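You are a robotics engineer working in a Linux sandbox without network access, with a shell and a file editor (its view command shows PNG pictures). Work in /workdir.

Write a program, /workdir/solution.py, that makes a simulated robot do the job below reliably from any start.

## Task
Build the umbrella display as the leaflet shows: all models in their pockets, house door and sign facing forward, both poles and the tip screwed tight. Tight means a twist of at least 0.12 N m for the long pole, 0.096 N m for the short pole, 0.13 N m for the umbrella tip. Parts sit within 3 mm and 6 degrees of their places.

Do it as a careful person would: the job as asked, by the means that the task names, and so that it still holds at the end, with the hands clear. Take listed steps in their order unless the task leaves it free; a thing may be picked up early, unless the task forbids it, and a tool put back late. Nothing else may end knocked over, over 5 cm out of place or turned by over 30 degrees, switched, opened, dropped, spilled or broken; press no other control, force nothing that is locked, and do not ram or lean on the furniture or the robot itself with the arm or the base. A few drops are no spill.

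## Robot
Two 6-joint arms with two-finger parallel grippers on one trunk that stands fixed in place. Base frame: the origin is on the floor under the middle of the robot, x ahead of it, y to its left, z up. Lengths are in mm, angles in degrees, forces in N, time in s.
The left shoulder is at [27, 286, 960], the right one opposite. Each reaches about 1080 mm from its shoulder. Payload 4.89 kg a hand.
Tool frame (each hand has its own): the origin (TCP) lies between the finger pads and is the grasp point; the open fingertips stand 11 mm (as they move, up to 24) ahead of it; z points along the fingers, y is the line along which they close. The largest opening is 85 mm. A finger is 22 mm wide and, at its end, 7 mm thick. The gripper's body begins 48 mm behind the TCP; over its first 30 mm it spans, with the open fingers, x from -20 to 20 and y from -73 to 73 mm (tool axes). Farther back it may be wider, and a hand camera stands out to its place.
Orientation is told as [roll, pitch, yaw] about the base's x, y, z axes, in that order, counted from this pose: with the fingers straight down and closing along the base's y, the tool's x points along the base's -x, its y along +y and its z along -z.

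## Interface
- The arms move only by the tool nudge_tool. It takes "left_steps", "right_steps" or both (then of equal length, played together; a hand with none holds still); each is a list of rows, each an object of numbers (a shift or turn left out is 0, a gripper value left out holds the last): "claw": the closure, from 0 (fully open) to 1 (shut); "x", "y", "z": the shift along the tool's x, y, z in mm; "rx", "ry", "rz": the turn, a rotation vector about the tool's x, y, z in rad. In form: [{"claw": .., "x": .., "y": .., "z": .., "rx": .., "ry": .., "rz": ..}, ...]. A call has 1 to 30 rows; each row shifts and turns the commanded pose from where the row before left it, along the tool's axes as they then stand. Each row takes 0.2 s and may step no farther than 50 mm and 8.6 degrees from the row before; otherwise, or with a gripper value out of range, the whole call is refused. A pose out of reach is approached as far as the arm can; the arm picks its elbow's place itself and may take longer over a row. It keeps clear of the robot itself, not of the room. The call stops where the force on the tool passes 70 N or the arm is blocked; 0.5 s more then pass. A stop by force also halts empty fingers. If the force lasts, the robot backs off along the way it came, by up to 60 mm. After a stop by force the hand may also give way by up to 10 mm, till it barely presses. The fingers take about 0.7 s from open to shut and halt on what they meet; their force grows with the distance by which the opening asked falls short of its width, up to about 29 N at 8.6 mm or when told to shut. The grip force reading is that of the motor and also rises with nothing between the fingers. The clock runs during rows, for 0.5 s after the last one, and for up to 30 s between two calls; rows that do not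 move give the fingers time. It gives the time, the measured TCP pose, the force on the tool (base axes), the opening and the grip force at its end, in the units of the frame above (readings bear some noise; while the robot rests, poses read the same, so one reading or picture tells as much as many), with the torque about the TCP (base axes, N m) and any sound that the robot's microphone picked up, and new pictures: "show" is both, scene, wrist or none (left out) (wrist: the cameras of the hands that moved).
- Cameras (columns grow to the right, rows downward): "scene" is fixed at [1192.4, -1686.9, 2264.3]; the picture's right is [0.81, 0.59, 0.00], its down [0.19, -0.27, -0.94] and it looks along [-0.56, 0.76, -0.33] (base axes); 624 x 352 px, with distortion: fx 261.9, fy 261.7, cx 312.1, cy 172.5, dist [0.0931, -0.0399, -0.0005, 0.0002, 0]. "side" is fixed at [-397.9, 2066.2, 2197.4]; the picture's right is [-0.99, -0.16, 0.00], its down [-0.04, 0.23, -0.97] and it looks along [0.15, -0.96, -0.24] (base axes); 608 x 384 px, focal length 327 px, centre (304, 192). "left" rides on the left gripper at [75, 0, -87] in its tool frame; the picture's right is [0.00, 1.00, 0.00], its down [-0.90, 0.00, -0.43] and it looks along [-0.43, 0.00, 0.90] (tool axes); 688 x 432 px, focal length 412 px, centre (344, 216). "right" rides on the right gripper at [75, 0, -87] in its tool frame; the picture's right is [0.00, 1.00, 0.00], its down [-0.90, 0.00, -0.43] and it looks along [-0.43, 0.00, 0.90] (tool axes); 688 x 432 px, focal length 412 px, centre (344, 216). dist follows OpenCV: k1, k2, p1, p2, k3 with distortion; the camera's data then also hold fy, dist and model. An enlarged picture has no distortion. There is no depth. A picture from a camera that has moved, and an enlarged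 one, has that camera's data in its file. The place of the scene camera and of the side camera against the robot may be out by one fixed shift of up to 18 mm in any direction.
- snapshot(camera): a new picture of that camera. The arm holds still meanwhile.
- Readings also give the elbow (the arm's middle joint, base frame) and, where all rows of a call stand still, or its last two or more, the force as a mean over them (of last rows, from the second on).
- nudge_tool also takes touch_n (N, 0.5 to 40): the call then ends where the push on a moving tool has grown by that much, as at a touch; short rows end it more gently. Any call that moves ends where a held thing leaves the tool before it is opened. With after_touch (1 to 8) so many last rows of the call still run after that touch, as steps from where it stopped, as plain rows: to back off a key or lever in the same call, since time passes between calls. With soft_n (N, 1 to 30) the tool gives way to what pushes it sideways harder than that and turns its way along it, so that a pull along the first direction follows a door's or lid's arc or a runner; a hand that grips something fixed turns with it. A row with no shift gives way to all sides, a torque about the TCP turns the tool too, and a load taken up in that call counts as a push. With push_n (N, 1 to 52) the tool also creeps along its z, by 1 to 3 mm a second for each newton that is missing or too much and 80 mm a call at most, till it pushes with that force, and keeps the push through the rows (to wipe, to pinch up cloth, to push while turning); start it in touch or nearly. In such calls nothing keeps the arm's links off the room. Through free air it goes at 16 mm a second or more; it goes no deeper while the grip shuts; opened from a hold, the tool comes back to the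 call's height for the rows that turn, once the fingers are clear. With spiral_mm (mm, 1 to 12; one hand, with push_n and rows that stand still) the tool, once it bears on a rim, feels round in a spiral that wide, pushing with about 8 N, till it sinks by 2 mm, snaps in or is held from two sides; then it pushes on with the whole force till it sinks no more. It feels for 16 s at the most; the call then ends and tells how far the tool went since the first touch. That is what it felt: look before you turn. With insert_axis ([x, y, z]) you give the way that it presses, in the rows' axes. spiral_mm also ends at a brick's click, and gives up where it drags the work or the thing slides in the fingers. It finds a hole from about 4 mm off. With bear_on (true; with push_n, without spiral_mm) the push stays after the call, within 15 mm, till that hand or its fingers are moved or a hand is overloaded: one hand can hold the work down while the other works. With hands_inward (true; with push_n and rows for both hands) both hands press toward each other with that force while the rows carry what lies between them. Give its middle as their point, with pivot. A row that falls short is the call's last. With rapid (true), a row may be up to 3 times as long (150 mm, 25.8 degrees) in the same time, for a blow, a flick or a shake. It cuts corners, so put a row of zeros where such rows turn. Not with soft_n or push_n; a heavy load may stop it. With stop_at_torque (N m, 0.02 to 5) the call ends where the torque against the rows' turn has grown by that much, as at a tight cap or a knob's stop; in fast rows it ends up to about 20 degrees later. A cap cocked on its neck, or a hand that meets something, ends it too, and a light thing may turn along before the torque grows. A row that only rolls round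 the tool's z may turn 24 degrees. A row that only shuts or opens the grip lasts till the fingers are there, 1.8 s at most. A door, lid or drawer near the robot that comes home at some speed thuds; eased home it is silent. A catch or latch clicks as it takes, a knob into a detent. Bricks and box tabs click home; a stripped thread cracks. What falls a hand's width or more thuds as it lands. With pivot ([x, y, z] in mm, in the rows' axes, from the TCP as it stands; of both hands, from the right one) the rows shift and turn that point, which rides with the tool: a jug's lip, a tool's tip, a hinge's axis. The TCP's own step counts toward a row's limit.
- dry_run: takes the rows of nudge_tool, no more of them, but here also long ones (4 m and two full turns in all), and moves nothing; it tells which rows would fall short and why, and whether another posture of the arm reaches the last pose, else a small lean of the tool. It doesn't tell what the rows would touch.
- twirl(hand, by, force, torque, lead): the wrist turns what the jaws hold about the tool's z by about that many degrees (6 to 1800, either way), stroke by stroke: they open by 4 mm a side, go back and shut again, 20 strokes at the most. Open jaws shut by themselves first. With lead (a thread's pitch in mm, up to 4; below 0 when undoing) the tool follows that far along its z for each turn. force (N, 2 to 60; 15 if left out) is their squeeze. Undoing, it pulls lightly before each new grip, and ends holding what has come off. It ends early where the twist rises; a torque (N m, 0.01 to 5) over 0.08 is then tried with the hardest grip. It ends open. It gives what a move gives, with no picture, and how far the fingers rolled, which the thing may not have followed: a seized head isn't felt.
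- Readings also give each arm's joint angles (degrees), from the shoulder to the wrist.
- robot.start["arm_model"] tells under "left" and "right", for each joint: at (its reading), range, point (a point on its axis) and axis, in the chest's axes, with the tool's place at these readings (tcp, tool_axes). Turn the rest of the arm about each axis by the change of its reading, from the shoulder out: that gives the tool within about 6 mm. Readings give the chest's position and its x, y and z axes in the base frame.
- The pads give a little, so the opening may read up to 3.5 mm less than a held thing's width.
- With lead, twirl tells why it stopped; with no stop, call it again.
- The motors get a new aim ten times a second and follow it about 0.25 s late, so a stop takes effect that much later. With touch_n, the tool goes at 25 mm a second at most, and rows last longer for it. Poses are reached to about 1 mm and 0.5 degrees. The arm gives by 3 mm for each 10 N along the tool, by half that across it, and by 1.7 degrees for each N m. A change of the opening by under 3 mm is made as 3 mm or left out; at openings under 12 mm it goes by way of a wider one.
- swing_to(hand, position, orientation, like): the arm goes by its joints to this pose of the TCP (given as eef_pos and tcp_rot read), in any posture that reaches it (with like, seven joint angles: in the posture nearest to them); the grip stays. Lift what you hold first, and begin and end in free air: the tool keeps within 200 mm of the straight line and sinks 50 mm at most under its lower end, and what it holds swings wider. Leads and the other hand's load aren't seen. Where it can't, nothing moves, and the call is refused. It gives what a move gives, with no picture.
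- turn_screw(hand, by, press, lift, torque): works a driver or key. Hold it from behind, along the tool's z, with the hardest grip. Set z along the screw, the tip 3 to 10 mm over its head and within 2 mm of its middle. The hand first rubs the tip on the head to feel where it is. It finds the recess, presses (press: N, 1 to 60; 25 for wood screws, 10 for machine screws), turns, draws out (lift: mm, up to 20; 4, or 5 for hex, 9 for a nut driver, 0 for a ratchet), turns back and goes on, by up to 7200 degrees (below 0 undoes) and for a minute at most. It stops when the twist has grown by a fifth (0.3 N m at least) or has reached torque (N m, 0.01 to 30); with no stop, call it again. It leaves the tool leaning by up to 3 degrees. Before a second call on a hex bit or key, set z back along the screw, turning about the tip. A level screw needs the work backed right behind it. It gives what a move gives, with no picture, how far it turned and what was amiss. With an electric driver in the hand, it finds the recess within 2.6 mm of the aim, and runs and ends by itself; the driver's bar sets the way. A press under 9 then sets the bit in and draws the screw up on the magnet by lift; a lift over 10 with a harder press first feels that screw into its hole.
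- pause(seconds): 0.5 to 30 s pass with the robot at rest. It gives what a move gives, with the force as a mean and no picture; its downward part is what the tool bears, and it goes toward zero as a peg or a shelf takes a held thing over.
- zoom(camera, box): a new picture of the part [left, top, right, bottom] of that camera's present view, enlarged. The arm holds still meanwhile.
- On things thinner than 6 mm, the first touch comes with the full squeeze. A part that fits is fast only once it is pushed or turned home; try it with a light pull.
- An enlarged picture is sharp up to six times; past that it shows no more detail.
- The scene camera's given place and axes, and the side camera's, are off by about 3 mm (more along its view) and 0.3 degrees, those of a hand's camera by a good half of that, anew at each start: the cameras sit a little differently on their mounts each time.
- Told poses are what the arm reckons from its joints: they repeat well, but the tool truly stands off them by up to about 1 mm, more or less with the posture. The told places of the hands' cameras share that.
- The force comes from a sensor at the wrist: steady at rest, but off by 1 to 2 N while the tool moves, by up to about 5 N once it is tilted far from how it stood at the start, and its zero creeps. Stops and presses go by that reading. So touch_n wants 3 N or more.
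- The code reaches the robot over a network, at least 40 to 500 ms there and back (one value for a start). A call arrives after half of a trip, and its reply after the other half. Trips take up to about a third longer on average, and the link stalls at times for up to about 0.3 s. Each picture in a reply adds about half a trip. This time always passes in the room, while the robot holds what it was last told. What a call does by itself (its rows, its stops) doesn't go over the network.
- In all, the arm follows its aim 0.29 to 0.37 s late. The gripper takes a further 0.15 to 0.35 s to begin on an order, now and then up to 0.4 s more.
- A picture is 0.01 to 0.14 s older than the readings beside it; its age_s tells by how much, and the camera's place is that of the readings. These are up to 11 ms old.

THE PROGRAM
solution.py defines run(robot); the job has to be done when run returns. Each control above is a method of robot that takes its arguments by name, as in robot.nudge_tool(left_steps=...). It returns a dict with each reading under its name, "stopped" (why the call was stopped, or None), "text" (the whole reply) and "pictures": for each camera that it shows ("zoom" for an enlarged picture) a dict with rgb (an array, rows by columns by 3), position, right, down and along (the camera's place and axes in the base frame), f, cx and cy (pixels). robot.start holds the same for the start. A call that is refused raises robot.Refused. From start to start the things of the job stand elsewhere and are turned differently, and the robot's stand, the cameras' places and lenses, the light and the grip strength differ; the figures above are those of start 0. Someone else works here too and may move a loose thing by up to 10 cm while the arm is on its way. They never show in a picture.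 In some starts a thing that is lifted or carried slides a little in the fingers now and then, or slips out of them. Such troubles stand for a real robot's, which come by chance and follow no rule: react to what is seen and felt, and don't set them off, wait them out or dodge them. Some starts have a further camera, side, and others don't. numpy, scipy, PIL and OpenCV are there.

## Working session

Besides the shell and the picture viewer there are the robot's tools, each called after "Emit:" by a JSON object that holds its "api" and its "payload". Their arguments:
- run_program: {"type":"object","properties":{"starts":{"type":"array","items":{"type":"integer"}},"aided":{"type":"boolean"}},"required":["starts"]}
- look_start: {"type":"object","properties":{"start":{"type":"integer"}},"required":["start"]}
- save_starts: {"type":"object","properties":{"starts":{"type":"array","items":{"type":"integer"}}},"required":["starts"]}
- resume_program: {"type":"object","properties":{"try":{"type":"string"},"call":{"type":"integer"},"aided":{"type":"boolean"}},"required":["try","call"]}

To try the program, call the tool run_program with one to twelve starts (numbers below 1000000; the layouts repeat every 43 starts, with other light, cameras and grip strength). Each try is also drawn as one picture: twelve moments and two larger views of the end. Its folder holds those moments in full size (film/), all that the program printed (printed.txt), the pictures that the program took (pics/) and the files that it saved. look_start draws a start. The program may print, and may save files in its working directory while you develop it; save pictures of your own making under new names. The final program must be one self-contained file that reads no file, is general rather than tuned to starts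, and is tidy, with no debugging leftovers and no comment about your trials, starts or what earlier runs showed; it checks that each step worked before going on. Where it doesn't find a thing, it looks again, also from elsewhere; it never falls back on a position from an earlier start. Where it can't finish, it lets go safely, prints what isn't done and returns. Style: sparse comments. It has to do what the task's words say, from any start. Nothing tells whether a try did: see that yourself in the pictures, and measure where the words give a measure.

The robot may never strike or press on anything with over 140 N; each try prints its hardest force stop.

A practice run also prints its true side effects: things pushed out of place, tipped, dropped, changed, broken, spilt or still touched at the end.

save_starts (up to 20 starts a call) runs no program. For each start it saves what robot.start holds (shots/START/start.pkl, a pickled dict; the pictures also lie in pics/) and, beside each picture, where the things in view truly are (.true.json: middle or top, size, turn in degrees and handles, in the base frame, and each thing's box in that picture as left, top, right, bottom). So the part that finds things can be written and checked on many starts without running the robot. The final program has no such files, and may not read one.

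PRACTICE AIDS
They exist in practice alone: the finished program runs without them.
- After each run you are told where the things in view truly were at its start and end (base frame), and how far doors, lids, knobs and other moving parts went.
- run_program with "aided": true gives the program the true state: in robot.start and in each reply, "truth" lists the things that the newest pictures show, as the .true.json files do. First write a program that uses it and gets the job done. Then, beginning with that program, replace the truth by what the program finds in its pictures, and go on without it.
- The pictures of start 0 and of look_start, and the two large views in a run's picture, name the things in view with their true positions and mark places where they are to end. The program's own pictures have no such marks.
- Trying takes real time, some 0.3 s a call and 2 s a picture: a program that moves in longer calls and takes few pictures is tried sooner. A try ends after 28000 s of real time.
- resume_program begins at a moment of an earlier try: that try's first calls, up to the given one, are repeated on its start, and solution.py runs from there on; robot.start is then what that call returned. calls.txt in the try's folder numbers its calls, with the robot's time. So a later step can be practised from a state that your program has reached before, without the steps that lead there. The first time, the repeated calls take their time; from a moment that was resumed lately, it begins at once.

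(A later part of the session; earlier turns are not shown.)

```bash
cd /workdir && cat src/b_shapes.py src/b_things.py
```

```text
# ---------------------------------------------------------------- shapes

ANY = (-999, 999)
PAINTS = {  # ranges of hue, of saturation and of brightness against the table
    'teal': ((152, 195), (0.17, 9), (0.1, 9)), 'green': ((62, 108), (0.2, 9), (0.2, 9)),
    'sky': ((197, 214), (0.13, 9), (0.2, 9)), 'blue': ((215, 248), (0.2, 9), (0.15, 9)),
    'red': ((-12, 15), (0.35, 9), (0.2, 9)), 'orange': ((16, 29), (0.6, 9), (0.2, 9)),
    'wood': ((23, 35), (0.35, 0.63), (0.3, 9)), 'brass': ((33, 62), (0.5, 9), (0.15, 9)),
    'white': (ANY, (-9, 0.3), (0.68, 9)), 'grey': (ANY, (-9, 0.2), (-9, 0.95)),
    'steel': (ANY, (-9, 0.35), ANY), 'black': (ANY, ANY, (-9, 0.5))}
PAINT_NAMES = list(PAINTS)


class Solid:
    """A convex piece of one paint."""

    def __init__(self, paint, corners):
        self.paint, self.corners = PAINT_NAMES.index(paint), np.array(corners, float)
        hull = ConvexHull(self.corners)
        planes, face = np.unique(hull.equations.round(5) + 0.0, axis=0, return_inverse=True)
        face = face.ravel()
        self.normals, self.offsets = planes[:, :3], planes[:, 3]
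        self.centre = (self.corners.min(0) + self.corners.max(0)) / 2
        self.radius = norm(self.corners - self.centre).max()
        self.triangles = self.corners[hull.simplices]
        self.edges = [(*self.corners[np.delete(hull.simplices[i], k)], self.normals[face[i]], self.normals[face[j]])
                      for i, row in enumerate(hull.neighbors) for k, j in enumerate(row) if face[i] < face[j]]

    def meet(self, origin, rays):
        """Indices of the unit rays that hit, and their depths."""
        v = self.centre - origin
        near = np.flatnonzero(v @ v - (rays @ v) ** 2 < self.radius ** 2)
        slope = rays[near] @ self.normals.T
        slope[slope == 0] = 1e-12
        t = -(self.normals @ origin + self.offsets) / slope
        enter, leave = np.where(slope < 0, t, -np.inf).max(1), np.where(slope > 0, t, np.inf).min(1)
        hit = (enter < leave) & (enter > 0)
        return near[hit], enter[hit]

    def skin(self, spacing):
        points = []
        for a, b, c in self.triangles:
            n = math.ceil(max(norm(b - a), norm(c - a), norm(c - b)) / spacing)
            i, j = np.nonzero(np.add.outer(np.arange(n + 1), np.arange(n + 1)) <= n)
            points.append(a + np.outer(i, b - a) / n + np.outer(j, c - a) / n)
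        points = np.vstack(points)
        return points[np.unique(np.floor(points / spacing * 1.5), axis=0, return_index=True)[1]]


class Model:
    def __init__(self, *solids):
        self.solids = solids
        self.corners = np.vstack([s.corners for s in solids])
        self.edges = np.array([e for s in solids for e in s.edges])
        self.centre = (self.corners.min(0) + self.corners.max(0)) / 2
        self.radius = norm(self.corners - self.centre).max()


def box(paint, x, y, z):
    """Each span is a pair, or a half width about the middle."""
    return Solid(paint, list(product(*[s if isinstance(s, tuple) else (-s, s) for s in (x, y, z)])))


def mirrored(paint, axis, corners):
    corners = np.array(corners, float)
    return Solid(paint, np.vstack([corners, corners * (1 - 2 * np.eye(3)[axis])]))


def lathe(paint, profile, sides=24, at=(0, 0), span=(0, 360)):
    angles = np.radians(np.arange(span[0], min(span[1] + 1, span[0] + 360), 360 / sides))
    return Solid(paint, [(at[0] + r * math.cos(a), at[1] + r * math.sin(a), z) for r, z in profile for a in angles])


def stud(foot, top, at=(0, 0)):
    return lathe('steel', [(3.9, foot), (3.9, top - 2), (3, top)], 12, at)


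def cast(origin, rays, scene):
    """Depth, paint and owner of what each ray meets first among (model, pose) pairs."""
    depth, paint, owner = np.full(len(rays), np.inf), np.full(len(rays), -1), np.full(len(rays), -1)
    for k, (model, T) in enumerate(scene):
        o = apply(inv(T), origin)
        d = rays @ T[:3, :3]
        v = model.centre - o
        near = np.flatnonzero(v @ v - (d @ v) ** 2 < model.radius ** 2)
        d = d[near]
        for solid in model.solids if len(near) else ():
            i, t = solid.meet(o, d)
            i = near[i]
            first = t < depth[i]
            i = i[first]
            depth[i], paint[i], owner[i] = t[first], solid.paint, k
    return depth, paint, owner


def fingertip(width):
    """How far the fingertips stand ahead of the TCP."""
    return math.sqrt(57.5 ** 2 - (width / 2 - 5.7) ** 2) - 33


@lru_cache(None)
def fingers(width):
    h, tip = width / 2, fingertip(width)
    solids = [box('black', 20, 42, (-100, -48))]
    for s in (1, -1):
        solids += [box('black', 11, (s * h, s * (h + 7)), (tip - 37, tip)),
                   box('black', 8, (s * (h + 7), s * (h + 13.5)), (tip - 40, tip - 6)),
                   mirrored('black', 0, [(x, s * y, z) for x, y, z in [
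                       (14, h + 1, tip - 37), (14, h + 15, tip - 37), (14, h + 1, tip - 50), (14, h + 33, tip - 44),
                       (20, 10, -66), (14, 73, -66), (20, 10, -86), (14, 73, -86)]])]
    return Model(*solids)


@lru_cache(None)
def hand_points(width):
    body = [box('black', (30, 100), 19, (-135, -83)), box('black', (-55, -30), 20, (-120, -82)),
            lathe('black', [(40, -100), (40, -190)], 12)]
    fine = [s.skin(3) for s in fingers(width).solids[1:] if s.radius < 25]
    coarse = [s.skin(7) for s in (*fingers(width).solids, *body) if s.radius >= 25]
    return np.vstack(fine + coarse)


# ---------------------------------------------------------------- the kit

Grip = namedtuple('Grip', 'axis point width depths cost', defaults=[0])  # axis None: round about z
X, Y, Z = range(3)
BASE_TOP, POCKET_FLOOR, STUD_Y, PEG_STEP, PITCH, THREAD_RUN = 20, 15, 20, 52, 1.25, 5


class Thing:
    """seat: its place on the base. entry: how far it sinks into its pocket or over its stud.
    period: the turn about z after which it looks the same (0: round). falls: other ways it can lie.
    two_faced: only its paint tells front from back. pegged: it comes standing on the pole board.
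    rocks: tilted poses from which it drops upright when let go."""

    def __init__(self, name, key, solids, seat=None, entry=0, grips=(), period=360, falls=(), torque=0,
                 two_faced=False, pegged=False):
        self.name, self.key, self.model = name, PAINT_NAMES.index(key), Model(*solids)
        self.seat, self.entry, self.grips, self.period, self.torque = seat, entry, grips, period, torque
        self.two_faced, self.pegged = two_faced, pegged
        self.stacked = seat is not None and seat[2, 3] >= BASE_TOP
        self.rests = [np.eye(4)] + [self.on_table(R) for R in falls]
        squat = abs(solids[0].corners[:, :2]).max(0).min() > 0.8 * self.model.centre[2]
        self.rocks = [self.on_table(turn(axis, a)) for axis in 'xy' for a in (28, -28) if squat and falls]
        keyed = max((s for s in solids if s.paint == self.key), key=lambda s: s.radius)
        self.anchor = keyed.centre
        self.skin = np.vstack([s.skin(8) for s in solids])
        self.pose, self.fixed, self.tight = None, False, False

    def on_table(self, R):
        return shift(z=-apply(R, self.model.corners)[:, 2].min()) @ R

    def headings(self, T, step):
        period = self.period if abs(T[2, 2]) > 0.99 else 360
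        return range(0, period or 1, step)


def pocket(x, y):
    return box('teal', x, y, (19.9, 20.03))


def pole_grips(height, depth, length):
    return [Grip(None, (0, 0, height), 16, (depth, 5, 2, 0)),
            Grip(None, (0, 0, 0.6 * height), 16, (5, 2, 0), 4), Grip(None, (0, 0, 9), 16, (5, 2, 0), 6),
            Grip(Z, (0, 0, length / 2), length, (4, 2), 9)]


def make_kit():
    sides = [turn('y', 90), turn('y', -90)]
    faces = [turn('x', 90), turn('x', -90)]
    over = [turn('x', 180)]
    dome = [(82.9, 1), (65.2, 21.2), (40.4, 36.6), (13.3, 42.2)]
    base = Thing('base', 'green', [
        box('teal', 100, 85, (0, 19.95)), box('green', (-100, 28.3), (-6.9, 85), (19.9, 20)),
        box('sky', (28.3, 100), (-6.9, 85), (19.9, 20)), box('grey', 100, (-47.6, -6.9), (19.9, 20)),
        pocket((-77, -31.1), (11, 52.7)), pocket((37.3, 67.2), (-0.1, 67.6)), pocket(36.9, (-42.1, -9.6)),
        pocket(55.6, (-77.1, -62)), stud(BASE_TOP, 39.2, (0, STUD_Y))])
    board = Thing('pole board', 'wood', [
        box('wood', 75, 24.8, (0, 10)),
        *[lathe('wood', [(3.6, 10), (3.6, 19)], 12, (x, 0)) for x in (-PEG_STEP, 0, PEG_STEP)]], period=180)
    parts = [
        Thing('house', 'red', [
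            box('green', 22.1, 20.1, (1.2, 8)), box('white', 18, 15, (8, 32.1)),
            mirrored('red', Y, [(-19.9, 17, 32.1), (19.9, 17, 32.1), (0, 17, 46.9)]),
            box('teal', 4.1, (-15.3, -14), (8, 23.9)),
            *[box('sky', x, (-15.3, -14), (17.5, 26)) for x in ((7.5, 14.6), (-14.6, -7.5))]],
            shift(-54, 31.9, POCKET_FLOOR), 5,
            [Grip(Y, (0, 0, 36), 34, (12, 7)), Grip(X, (0, 0, 32), 40, (12, 7), 2)],
            falls=[turn('y', 95), turn('y', -95), turn('x', 97), turn('x', -97), turn('y', 143), turn('y', -143)],
            two_faced=True),
        Thing('boat', 'orange', [
            box('sky', 14, 33.1, (1.1, 8)),
            mirrored('orange', X, [(x, y, z) for x, y in ((0, -30.4), (11.8, -5.6), (10.6, 27.9)) for z in (8, 19.3)]),
            box('white', 7.6, (-3.7, 15.9), (19.3, 30)), box('black', 7.9, (-4, 8), (23.6, 27.6))],
            shift(52.3, 33.8, POCKET_FLOOR), 5,
            [Grip(X, (0, 6, 26), 16, (4, 1)), Grip(X, (0, 2, 16), 23.5, (5, 2), 1), Grip(Y, (0, 0, 6), 66, (3, 0), 6)],
            falls=[turn('y', 104), turn('y', -104), *over]),
        Thing('sign', 'teal', [box('teal', 55.3, 7.1, (1.1, 40)), box('white', 53.5, (-7.2, -6), (7.4, 38.4))],
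              shift(0, -69.7, POCKET_FLOOR), 5,
              [Grip(Y, (0, 0, 28), 14, (12, 7)), Grip(Y, (25, 0, 25), 14, (10,), 3), Grip(Y, (-25, 0, 25), 14, (10,), 3),
               Grip(Z, (0, 0, 20), 40, (4, 0), 6)], falls=faces + sides + over, two_faced=True),
        Thing('car', 'blue', [
            box('grey', 36.2, 15.1, (1.2, 8)),
            mirrored('blue', Y, [(x, 12.7, z) for x, z in ((-34, 11.3), (33.8, 11.3), (-34, 21.3), (33.8, 18.9), (15.7, 22))]),
            mirrored('blue', Y, [(-24.3, 12.1, 20), (15.5, 12.1, 20), (-17.2, 11.6, 30.9), (6.1, 11.6, 30.9)]),
            mirrored('black', Y, [(12.8, 10, 23.3), (7.6, 10, 29.3), (5, 10, 26)]),
            mirrored('black', Y, [(-22.3, 10, 23.3), (-18.4, 10, 29.3), (-16, 10, 26)])],
            shift(0, -25.9, POCKET_FLOOR), 5,
            [Grip(Y, (-1, 0, 18), 26, (7, 3)), Grip(X, (0, 0, 6), 72, (3, 0), 6)],
            falls=[turn('x', 99), turn('x', -99), *over]),
        Thing('foot ring', 'brass', [lathe('brass', [(15.1, 0), (15.1, 10)], 32), lathe('black', [(4.5, 9), (4.5, 10.03)], 16),
                                     lathe('black', [(4.5, -0.03), (4.5, 1)], 16)],
              shift(0, STUD_Y, BASE_TOP), 19, [Grip(None, (0, 0, 5), 30, (2.5, 0))], 0, sides[:1]),
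        Thing('long pole', 'teal', [lathe('teal', [(8, 0), (8, 70)]), stud(70, 79)],
              shift(0, STUD_Y, 30), 4, pole_grips(58, 12, 79), 0, sides[:1], torque=0.22, pegged=True),
        Thing('short pole', 'white', [lathe('white', [(8.1, 0), (8.1, 50)]), stud(50, 77)],
              shift(0, STUD_Y, 100), 4, pole_grips(41, 10, 77), 0, sides[:1], torque=0.21, pegged=True),
        Thing('canopy', 'teal', [
            lathe('teal', dome, 8), *[lathe('white', [(r, z + 0.2) for r, z in dome], 8, span=(a, a + 45)) for a in (45, 225)],
            lathe('teal', [(13, 39), (13, 57)]), lathe('black', [(4.4, 50), (4.4, 57.03)], 16)],
            shift(0, STUD_Y, 111.2), 27, [Grip(None, (0, 0, 51), 26, (5.5, 2))], 180),
        Thing('tip', 'brass', [lathe('brass', [(8.8, 0), (8.8, 12.1), (3.9, 18.1)]), lathe('brass', [(3.9, 18.1), (2.9, 30)], 16),
                               lathe('black', [(4, -0.03), (4, 1)], 12)],
              shift(0, STUD_Y, 168), 4,
              [Grip(None, (0, 0, 7), 17.6, (4.5, 2, 0, -2.5)), Grip(None, (0, 0, 29), 8, (4,), 9), Grip(Z, (0, 0, 15), 30, (4, 2), 9)], 0, sides[:1], torque=0.18)]
    return base, board, parts


def make_surroundings():
    """The room that the leaning leaflet takes, from its front edge back, and the next station, from the base."""
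    leaflet = mirrored('white', X, [(225, -4, 0), (225, 115, 270), (225, 150, 270), (225, 200, 0)])
    station = [box('white', (-800, -455), y, (0, height)) for y, height in (((-330, 150), 75), ((150, 400), 280))]
    return Thing('leaflet', 'white', [leaflet]), Thing('next station', 'white', station)
```

```bash
cd /workdir && cat src/c_vision.py src/c_world.py
```

```text
# ---------------------------------------------------------------- pictures

TABLE_TINT = np.array([1.08, 1.0, 0.87])
SIDE = 2  # pixels from an edge to where the paints on its two sides are read


def band(values, span, soft):
    return np.clip(np.minimum(values - span[0], span[1] - values) / soft + 0.5, 0, 1)


class View:
    def __init__(self, picture, arm):
        axes = Rotation.from_matrix(np.column_stack([picture[k] for k in ('right', 'down', 'along')])).as_matrix()
        self.told = pose(picture['position'], axes)
        self.f, self.middle = picture['f'], np.array([picture['cx'], picture['cy']]) - 0.5
        self.rgb, self.arm, self.tool = picture['rgb'], arm, arm.at
        self.size = np.array(self.rgb.shape[1::-1])
        self.fingers = (fingers(round(min(arm.width, 85))), arm.at)

    @property
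    def lens(self):
        return self.told @ self.arm.lens_fix

    @cached_property
    def colour(self):
        return cv2.GaussianBlur((self.rgb * (TABLE_TINT / self.arm.table_colour)).astype(np.float32), (0, 0), 0.7)

    @cached_property
    def paints(self):
        """For each paint, how well each pixel fits it, from 0 to 1."""
        hue, saturation, value = cv2.split(cv2.cvtColor(self.colour, cv2.COLOR_RGB2HSV))
        hue[hue > 320] -= 360
        return np.array([band(hue, h, 4) * band(saturation, s, 0.08) * band(value, v, 0.15)
                         for h, s, v in PAINTS.values()], np.float16)

    @cached_property
    def contrast(self):
        slope = np.dstack([cv2.Sobel(self.colour, -1, *d) for d in ((0, 1), (1, 0))])
        slope = norm(slope) / 4
        return cv2.dilate(slope / (slope + 0.12), np.ones((3, 3)))

    def project(self, points):
        p = apply(inv(self.lens), points)
        return p[..., :2] / np.maximum(p[..., 2:], 1) * self.f + self.middle

    def rays(self, pixels):
        d = np.column_stack([(pixels - self.middle) / self.f, np.ones(len(pixels))]) @ self.lens[:3, :3].T
        return d / norm(d)[:, None]

    def cast(self, pixels, scene):
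        return cast(self.lens[:3, 3], self.rays(pixels), [*scene, self.fingers])

    def on_level(self, pixel, z):
        eye, ray = self.lens[:3, 3], self.rays(np.array([pixel]))[0]
        return eye + ray * (z - eye[2]) / min(ray[2], -1e-6)

    def scale(self, point):
        """Pixels to the millimetre."""
        return self.f / max(apply(inv(self.lens), point)[2], 1)

    def inside(self, pixels, margin=0):
        return np.all((pixels >= margin) & (pixels <= self.size - 1 - margin), axis=-1)

    def index(self, pixels):
        p = np.clip(np.rint(pixels), 0, self.size - 1).astype(int)
        return p[..., 1], p[..., 0]


def outline(view, own, others):
    """Points on the visible edges of own, their normals in the picture and the paints on both sides."""
    eye, ends = view.lens[:3, 3], []
    for model, T in own:
        a, _, n1, n2 = model.edges.transpose(1, 0, 2)
        look = apply(inv(T), eye) - a
        front1, front2 = (look * n1).sum(1) > 0, (look * n2).sum(1) > 0
        ends.append(apply(T, model.edges[(front1 != front2) | (front1 & ((n1 * n2).sum(1) < 0.75)), :2]))
    ends = np.vstack(ends)
    along = np.diff(view.project(ends), axis=1)[:, 0]
    length = np.clip(norm(along), 1e-6, 700)
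    total = np.cumsum(length)
    at = np.arange(1, total[-1], np.clip(total[-1] / 700, 2, 12))
    i = np.searchsorted(total, at)
    points = ends[i, 1] + (ends[i, 0] - ends[i, 1]) * ((total[i] - at) / length[i])[:, None]
    normals = along[i, ::-1] * (1, -1) / np.maximum(norm(along[i]), 1e-6)[:, None]
    pixels = view.project(points)
    seen = np.flatnonzero(view.inside(pixels, 4))
    seen = seen[view.cast(pixels[seen], own + others)[0] > norm(points[seen] - eye) - 0.25]
    points, normals, pixels = points[seen], normals[seen], pixels[seen]
    sides = [view.cast(pixels + s * normals, own + others) for s in (-SIDE, SIDE)]
    free = np.all([owner != len(own + others) for _, _, owner in sides], axis=0)
    return points[free], normals[free], np.array([paint[free] for _, paint, _ in sides])


def edges(view, pixels, normals, paints, reach):
    """How far along each normal, within reach pixels, the picture has an edge between these paints, and how clearly."""
    if not len(pixels):
        return np.zeros((2, 0))
    k, distinct = 2 * SIDE, paints[0] != paints[1]
    steps = np.arange(-round(2 * reach) - k, round(2 * reach) + k + 1) / 2
    grid = (pixels[:, None] + steps[:, None] * normals[:, None]).astype(np.float32)
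    colours = cv2.remap(view.colour, grid, None, cv2.INTER_LINEAR, borderMode=cv2.BORDER_REPLICATE)
    slope = np.pad(norm(colours[:, 4:] - colours[:, :-4]), ((0, 0), (2, 2)))
    before, here, after = slope[:, k - 1:-k - 1], slope[:, k:-k], slope[:, k + 1:1 - k]
    faint = 0.04 + 0.04 * np.minimum(colours[:, k:-k].max(2), 1)
    clear = here ** 2 / (here ** 2 + faint ** 2) * (here > before) * (here >= after)
    rows, columns = view.index(grid)
    dark = 0.7 * band(colours.max(2), (-9, 0.25), 0.15)
    first, second = np.s_[:, :-2 * k], np.s_[:, 2 * k:]
    for paint, near, far in ((paints[0], first, second), (paints[1], second, first)):
        like = view.paints[paint[:, None], rows, columns].astype(np.float32)
        clear *= np.where(paint[:, None] >= 0, np.maximum(0.15 + 0.85 * like, dark)[near], 1)
        clear *= np.where(((paint >= 0) & distinct)[:, None], 1 - 0.6 * like[far], 1)
    i, j = np.arange(len(pixels)), (clear * (1 - 0.5 * (steps[k:-k] / (reach + 0.5)) ** 2)).argmax(1)
    bend = np.minimum(before[i, j] - 2 * here[i, j] + after[i, j], -1e-6)
    return steps[k:-k][j] + np.clip((before[i, j] - after[i, j]) / bend / 4, -0.3, 0.3), clear[i, j]


def trace(view, own, others, reach):
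    """Outline points, their normals, where the picture has that edge along each normal, how clearly,
    and whether the paint changes there."""
    points, normals, paints = outline(view, own, others)
    pixels, distinct = view.project(points), paints[0] != paints[1]
    scale = view.scale(apply(own[0][1], own[0][0].centre))
    offset, clear = edges(view, pixels, normals, paints, np.clip(reach * scale, 1.5, 40))
    return points, normals, (pixels * normals).sum(1) + offset, clear, distinct


def stayed(before, after, model, hold):
    """The share of a load's crosswise edges that two views from the same hand show at the same pixels."""
    points, normals, paints = outline(before, [(model, before.tool @ hold)], [])
    (was, clear), (now, still) = (edges(v, before.project(points), normals, 0 * paints - 1, 3) for v in (before, after))
    weight = normals[:, 1] ** 2 * (clear > 0.5)
    return weight @ ((abs(now - was) < 0.8) & (still > 0.25)) / max(weight.sum(), 1)


def align(views, own, others, frame, spread, reaches=(4, 2, 1, 0.6), arm=None):
    """The rigid move that lays own on its edges in the views; spread is its likely size along and about
    the axes of frame (mm, degrees). With arm, the mounting of that arm's camera is solved for as well."""
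    stiffness = 1 / np.r_[spread[:3], np.radians(spread[3:]), [2.5] * 3, [0.006] * 3] ** 2
    state = np.r_[np.zeros(6), untwist(arm.lens_fix) if arm else np.zeros(6)]
    move = np.eye(4)
    for reach in reaches:
        traces = [trace(view, [(model, move @ T) for model, T in own], others, reach) for view in views]
        traces = [(view, apply(inv(move), points), normals, target, clear * np.where(distinct, 1, 0.5 * (reach <= 2)))
                  for view, (points, normals, target, clear, distinct) in zip(views, traces) if len(points) > 8]
        for _ in range(4):
            H, g = np.diag(stiffness), -stiffness * state
            for view, points, normals, target, weight in traces:
                world = apply(move, points)
                p = apply(inv(view.lens), world)
                size = p[:, 2] / view.f
                error = (target - (view.project(world) * normals).sum(1)) * size
                across = np.column_stack([normals, -(normals * p[:, :2]).sum(1) / p[:, 2]])
                local = across @ view.lens[:3, :3].T @ frame[:3, :3]
                J = np.hstack([local, np.cross(apply(inv(frame), world) - state[:3], local), -across, -np.cross(p, across)])
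                J[:, 6:] *= view.arm is arm
                w = weight / (1 + (error / np.maximum(reach / 3, 0.5 * size)) ** 2) ** 2 / (0.2 ** 2 + (0.4 * size) ** 2)
                w = w * min(1, 60 / len(w))
                H, g = H + J.T @ (w[:, None] * J), g + J.T @ (w * error)
            state = state + np.linalg.solve(H, g)
            move = frame @ twist(state[:6]) @ inv(frame)
            if arm:
                arm.lens_fix = twist(state[6:])
    return move


def window(view, model, T, cells):
    """A square grid of pixels round the model."""
    centre = apply(T, model.centre)
    step = 2.3 * model.radius * view.scale(centre) / cells
    grid = np.dstack(np.meshgrid(*[np.arange(cells) - (cells - 1) / 2] * 2)).reshape(-1, 2)
    return view.project(centre) + grid * step, step


def agreement(views, model, T, others):
    """How well the views bear out the model at T, from 0 to 1, and how many views' worth of it they show."""
    colour, found, sought, shown = np.zeros((2, len(PAINTS))), 0.0, 1e-6, 0.0
    for view in views:
        pixels, _ = window(view, model, T, 56)
        whole = (cast(view.lens[:3, 3], view.rays(pixels), [(model, T)])[2] == 0).sum()
        pixels = pixels[view.inside(pixels)]
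        _, paint, owner = view.cast(pixels, [(model, T)] + others)
        pixels, paint = pixels[owner == 0], paint[owner == 0]
        if len(pixels) < 0.15 * whole + 1:
            continue
        shown += len(pixels) / whole
        colour += [np.bincount(paint, w, len(PAINTS)) for w in (view.paints[(paint, *view.index(pixels))], None)]
        points, normals, target, clear, distinct = trace(view, [(model, T)], others, 1.2)
        near = abs(target - (view.project(points) * normals).sum(1)) < 0.7 + 0.5 * view.scale(apply(T, model.centre))
        weight = np.where(distinct, 1, 0.25)
        found += weight @ (near & (clear > np.where(distinct, 0.12, 0.3)))
        sought += weight.sum()
    share = np.sqrt(colour[1])
    return (colour[0] / np.maximum(share, 1)).sum() / max(share.sum(), 1) * found / sought, shown


# ---------------------------------------------------------------- finding things

GOOD = 0.45  # agreement at which a thing counts as seen
RESTING, LEANING = (6, 6, 0.8, 0.5, 0.5, 12), (6, 6, 5, 12, 12, 12)


def blobs(thing, view, others):
    """Middles of the patches in the thing's main paint that nothing known accounts for."""
    grid = np.dstack(np.meshgrid(np.arange(1.5, view.size[0], 4), np.arange(1.5, view.size[1], 4)))
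    _, paint, owner = view.cast(grid.reshape(-1, 2), others)
    taken = ((paint == thing.key) | (paint == PAINT_NAMES.index('white')) | (owner == len(others))).reshape(grid.shape[:2])
    mask = view.paints[thing.key] > 0.5
    if PAINT_NAMES[thing.key] == 'white':
        grey = np.clip(view.colour[..., 2] * 110, 0, 255).astype(np.uint8)
        mask &= grey > 1.12 * cv2.medianBlur(grey, 71)
    mask &= cv2.resize(cv2.dilate(taken.astype(np.uint8), np.ones((2, 2))), view.size, interpolation=cv2.INTER_NEAREST) == 0
    _, _, stats, middles = cv2.connectedComponentsWithStats(cv2.morphologyEx(mask.astype(np.uint8), cv2.MORPH_OPEN, np.ones((3, 3))))
    found = []
    for area, middle in zip(stats[1:, 4], middles[1:]):
        spot = view.on_level(middle, TABLE + 15)
        share = area / (thing.model.radius * view.scale(spot)) ** 2
        if 0.07 < share < 12 and 150 < spot[0] < 1100 and abs(spot[1]) < 800:
            found.append((-min(share, 1), tuple(middle)))
    return [np.array(middle) for _, middle in sorted(found)[:8]]


def support(points, scene):
    """The level of the table, the pole board or the base at these points."""
    level = np.full(np.shape(points)[:-1], TABLE)
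    for model, T in scene:
        slab = model.solids[0].corners
        if len(slab) == 8 and slab[:, 2].max() <= BASE_TOP and slab[:, 0].max() > 70:
            over = np.all(abs(apply(inv(T), points)[..., :2]) < slab[:, :2].max(0) - 3, axis=-1)
            level[over] = TABLE + round(slab[:, 2].max())
    return level[()]


def guesses(thing, view, middle, others, rests, cells=30, slack=5):
    """Scored poses of the thing round a patch, by sliding its silhouettes over the picture."""
    levels = {TABLE} | {support(view.on_level(middle, TABLE + z), others) for z in (15, 30, 45)}
    step = 2.4 * norm(thing.model.corners - thing.anchor).max() * view.scale(view.on_level(middle, TABLE + 25)) / cells
    n = cells + 2 * slack
    grid = middle + (np.dstack(np.meshgrid(np.arange(n), np.arange(n))) - (n - 1) / 2) * step
    known = view.inside(grid) & (view.cast(grid.reshape(-1, 2), [])[2] < 0).reshape(n, n)
    paints = sorted({s.paint for s in thing.model.solids})
    layers = np.where(known, [view.paints[p][view.index(grid)] for p in paints] + [view.contrast[view.index(grid)]], 0.25)
    patches = sliding_window_view(layers.astype(np.float32), (cells, cells), (1, 2)).transpose(1, 2, 0, 3, 4)
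    patches = patches.reshape((2 * slack + 1) ** 2, -1)
    rays = view.rays(grid[slack:-slack, slack:-slack].reshape(-1, 2))
    scored = []
    for level, rest in product(levels, rests):
        for yaw in thing.headings(rest, 15):
            T = turn('z', yaw) @ rest
            anchor = apply(T, thing.anchor)
            T = pose(view.on_level(middle, level + anchor[2]) - anchor) @ T
            paint = cast(view.lens[:3, 3], rays, [(thing.model, T)])[1].reshape(cells, cells)
            own = np.array([paint == p for p in paints], np.float32)
            roots = np.sqrt(own.sum((1, 2)))
            body = (paint >= 0).astype(np.uint8)
            rim = cv2.dilate(body, np.ones((3, 3))) - body
            weights = own / (np.maximum(roots, 1) * max(roots.sum(), 1))[:, None, None]
            weights[paints.index(thing.key)] -= 0.6 * rim / max(rim.sum(), 1) * (PAINT_NAMES[thing.key] != 'white')
            edge = body - cv2.erode(body, np.ones((3, 3))) + rim
            score = patches @ np.concatenate([weights.ravel(), 0.5 * edge.ravel() / max(edge.sum(), 1)]).astype(np.float32)
            offset = np.array(divmod(score.argmax(), 2 * slack + 1))[::-1] - slack
            T = pose(view.on_level(middle + offset * step, level + anchor[2]) - apply(T, thing.anchor)) @ T
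            scored.append((score.max() - 0.15 * (support(apply(T, thing.model.centre), others) != level), T))
    return scored


def facing(thing, T, views, others):
    """Square millimetres of picture that speak for T rather than T turned half round, less those against."""
    vote = 0
    for view in views:
        pixels, step = window(view, thing.model, T, 90)
        pixels = pixels[view.inside(pixels)]
        (_, a, first), (_, b, second) = (view.cast(pixels, [(thing.model, U)] + others) for U in (T, T @ turn('z', 180)))
        differ = (first == 0) & (second == 0) & (a != b)
        cells = view.index(pixels[differ])
        like = view.paints[(a[differ], *cells)].astype(float) - view.paints[(b[differ], *cells)]
        vote += like.sum() * (step / view.scale(T[:3, 3])) ** 2
    return vote


def levelled(thing, T):
    """T with a slight lean from a resting pose taken out."""
    up = T[:3, :3] @ max((R[2, :3] for R in thing.rests), key=lambda v: v @ T[2, :3])
    if not thing.period and abs(T[2, 2]) < 0.5:
        up = UP - T[:3, 2] * T[2, 2]
    if up[2] < math.cos(math.radians(3)):
        return T
    centre = pose(apply(T, thing.model.centre))
    return centre @ twist(np.r_[0, 0, 0, np.cross(up, UP)]) @ inv(centre) @ T


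def refine(thing, T, views, others, spread=RESTING):
    """The pose near T that fits best, and its agreement."""
    centre = apply(T, thing.model.centre)
    views = [v for v in views if v.inside(v.project(centre), -thing.model.radius * v.scale(centre) / 2)]
    if not views:
        return 0, T
    start = levelled(thing, T)
    reaches = (14, 8, 4, 2, 1, 0.6) if thing.model.radius > 100 else (6, 3, 1.5, 0.8, 0.6)
    T = align(views, [(thing.model, start)], others, pose(centre), spread, reaches) @ start
    if not thing.period:
        T = T @ turn('z', -heading(inv(start) @ T))
    if thing.two_faced and facing(thing, T, views, others) < -5:
        T = T @ turn('z', 180)
    score, shown = agreement(views, thing.model, T, others)
    corners = apply(T, thing.model.corners)
    sunk = (support(corners, others) - corners[:, 2]).max() > 7.5
    return score * min(1, shown / 0.5) * (not sunk), T


def search(thing, views, others, hints=(), fallen=False):
    """The best agreement and pose of the thing anywhere in the views."""
    rests = thing.rests if fallen else thing.rests[:1]
    scored = [g for view in views for middle in blobs(thing, view, others) for g in guesses(thing, view, middle, others, rests)]
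    tries = []
    for _, T in sorted(scored, key=lambda g: -g[0]):
        if len(tries) < (10 if fallen else 6) and all(gap(T, U) > 12 or angle(T, U) > 25 for U in tries):
            tries.append(T)
    return max((refine(thing, T, views, others) for T in [*hints, *tries]), key=lambda r: r[0], default=(0, None))


def table_points(views, points, scene):
    """For each view: where it shows these points of the table top, and whether nothing known hides them."""
    for view in views:
        pixels = view.project(points)
        free = view.inside(pixels, 2)
        free[free] = view.cast(pixels[free], scene)[2] < 0
        yield view, pixels, free


def find_leaflet(views, base, scene):
    """The leaflet's front edge is the long straight line on the table behind the base."""
    xs, ys = np.arange(-400, 401, 8), np.arange(70, 330)
    points = apply(base, np.dstack([*np.meshgrid(xs, ys), np.zeros((len(ys), len(xs)))]))
    total, count = np.zeros((2, len(ys) - 2, len(xs)), np.float32)
    for view, pixels, free in table_points(views, points, scene):
        grey = np.log(cv2.remap(view.colour.mean(2), pixels.astype(np.float32), None, cv2.INTER_LINEAR) + 0.05)
        free = cv2.erode(free.astype(np.uint8), np.ones((9, 3)))[1:-1]
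        total += np.clip(grey[2:] - grey[:-2], -0.1, 0.1) * free
        count += free
    slope, lines = total / (count + 0.5), []
    for yaw in np.arange(-20, 20.1, 0.5):
        shear = np.array([[1, 0, 0], [8 * math.tan(math.radians(yaw)), 1, -400 * math.tan(math.radians(yaw))]])
        sheared = cv2.warpAffine(slope, shear, slope.shape[::-1], flags=cv2.INTER_LINEAR | cv2.WARP_INVERSE_MAP)
        strength = abs(cv2.blur(sheared, (53, 1)))[55:200, 30:-30]
        lines.append((strength.max(), yaw, strength))
    top, yaw, strength = max(lines, key=lambda line: line[0])
    row = np.flatnonzero(strength.max(1) > 0.6 * top)[0]
    x = xs[30 + strength.max(0).argmax()]
    return base @ shift(x, ys[56 + row] + x * math.tan(math.radians(yaw))) @ turn('z', yaw)


# ---------------------------------------------------------------- free room

MAP_ORIGIN, MAP_SIZE = np.array([100, -850]), np.array([1200, 1800])
MARGINS = (1, 2, 4, 7, 12, 25, 60)
CLUTTER_HEIGHT = 75


def map_cells(points):
    return tuple(np.clip(points[:, :2] - MAP_ORIGIN + 0.5, 0, MAP_SIZE - 1).astype(int).T)


def find_clutter(views, scene):
    """Cells of the map where every view shows something coloured that is not part of the kit."""
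    grid = np.dstack(np.meshgrid(*[np.arange(2.5, n, 5) for n in MAP_SIZE], indexing='ij')) + MAP_ORIGIN
    votes = np.zeros((2, *grid.shape[:2]))
    coloured = [PAINT_NAMES.index(p) for p in ('wood', 'red', 'orange', 'blue', 'black')]
    for view, pixels, free in table_points(views, np.dstack([grid, np.full(grid.shape[:2], TABLE)]), scene):
        free = cv2.erode(free.astype(np.uint8), np.ones((3, 3)))
        votes += [free * (view.paints[coloured].max(0)[view.index(pixels)] > 0.4), free]
    mask = cv2.morphologyEx((votes[0] > 0.6 * votes[1]).astype(np.uint8), cv2.MORPH_OPEN, np.ones((4, 4)))
    return cv2.resize(mask, MAP_SIZE[::-1], interpolation=cv2.INTER_NEAREST) > 0


class Room:
    """Heights of everything on the table, widened by each of the margins."""

    def __init__(self, scene, clutter):
        height = np.where(clutter, TABLE + CLUTTER_HEIGHT, TABLE).astype(np.float32)
        for model, T in scene:
            corners = apply(T, model.corners)[:, :2] - MAP_ORIGIN
            low, high = (np.clip(c, 0, MAP_SIZE - 1).astype(int) for c in (corners.min(0), corners.max(0) + 2))
            cells = np.mgrid[low[0]:high[0], low[1]:high[1]].reshape(2, -1)
            eye = np.r_[T[:2, 3], 1e5]
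            rays = np.column_stack([cells.T + MAP_ORIGIN, np.full(cells.shape[1], T[2, 3])]) - eye
            rays /= norm(rays)[:, None]
            top = eye[2] + rays[:, 2] * cast(eye, rays, [(model, T)])[0]
            height[tuple(cells)] = np.maximum(height[tuple(cells)], top)
        self.heights = {}
        for before, margin in zip((0, *MARGINS), MARGINS):
            shape = cv2.MORPH_ELLIPSE if margin < 20 else cv2.MORPH_RECT
            height = cv2.dilate(height, cv2.getStructuringElement(shape, (2 * (margin - before) + 1,) * 2))
            self.heights[margin] = height

    def above(self, points, margin, headroom):
        return bool((points[:, 2] > self.heights[margin][map_cells(points)] + headroom).all())

    def clearance(self, points, headroom=1.4):
        """The widest margin, up to 12, that the points keep on a vertical way in and out; 0 if none."""
        return max(takewhile(lambda margin: self.above(points, margin, headroom), MARGINS[:5]), default=0)
```

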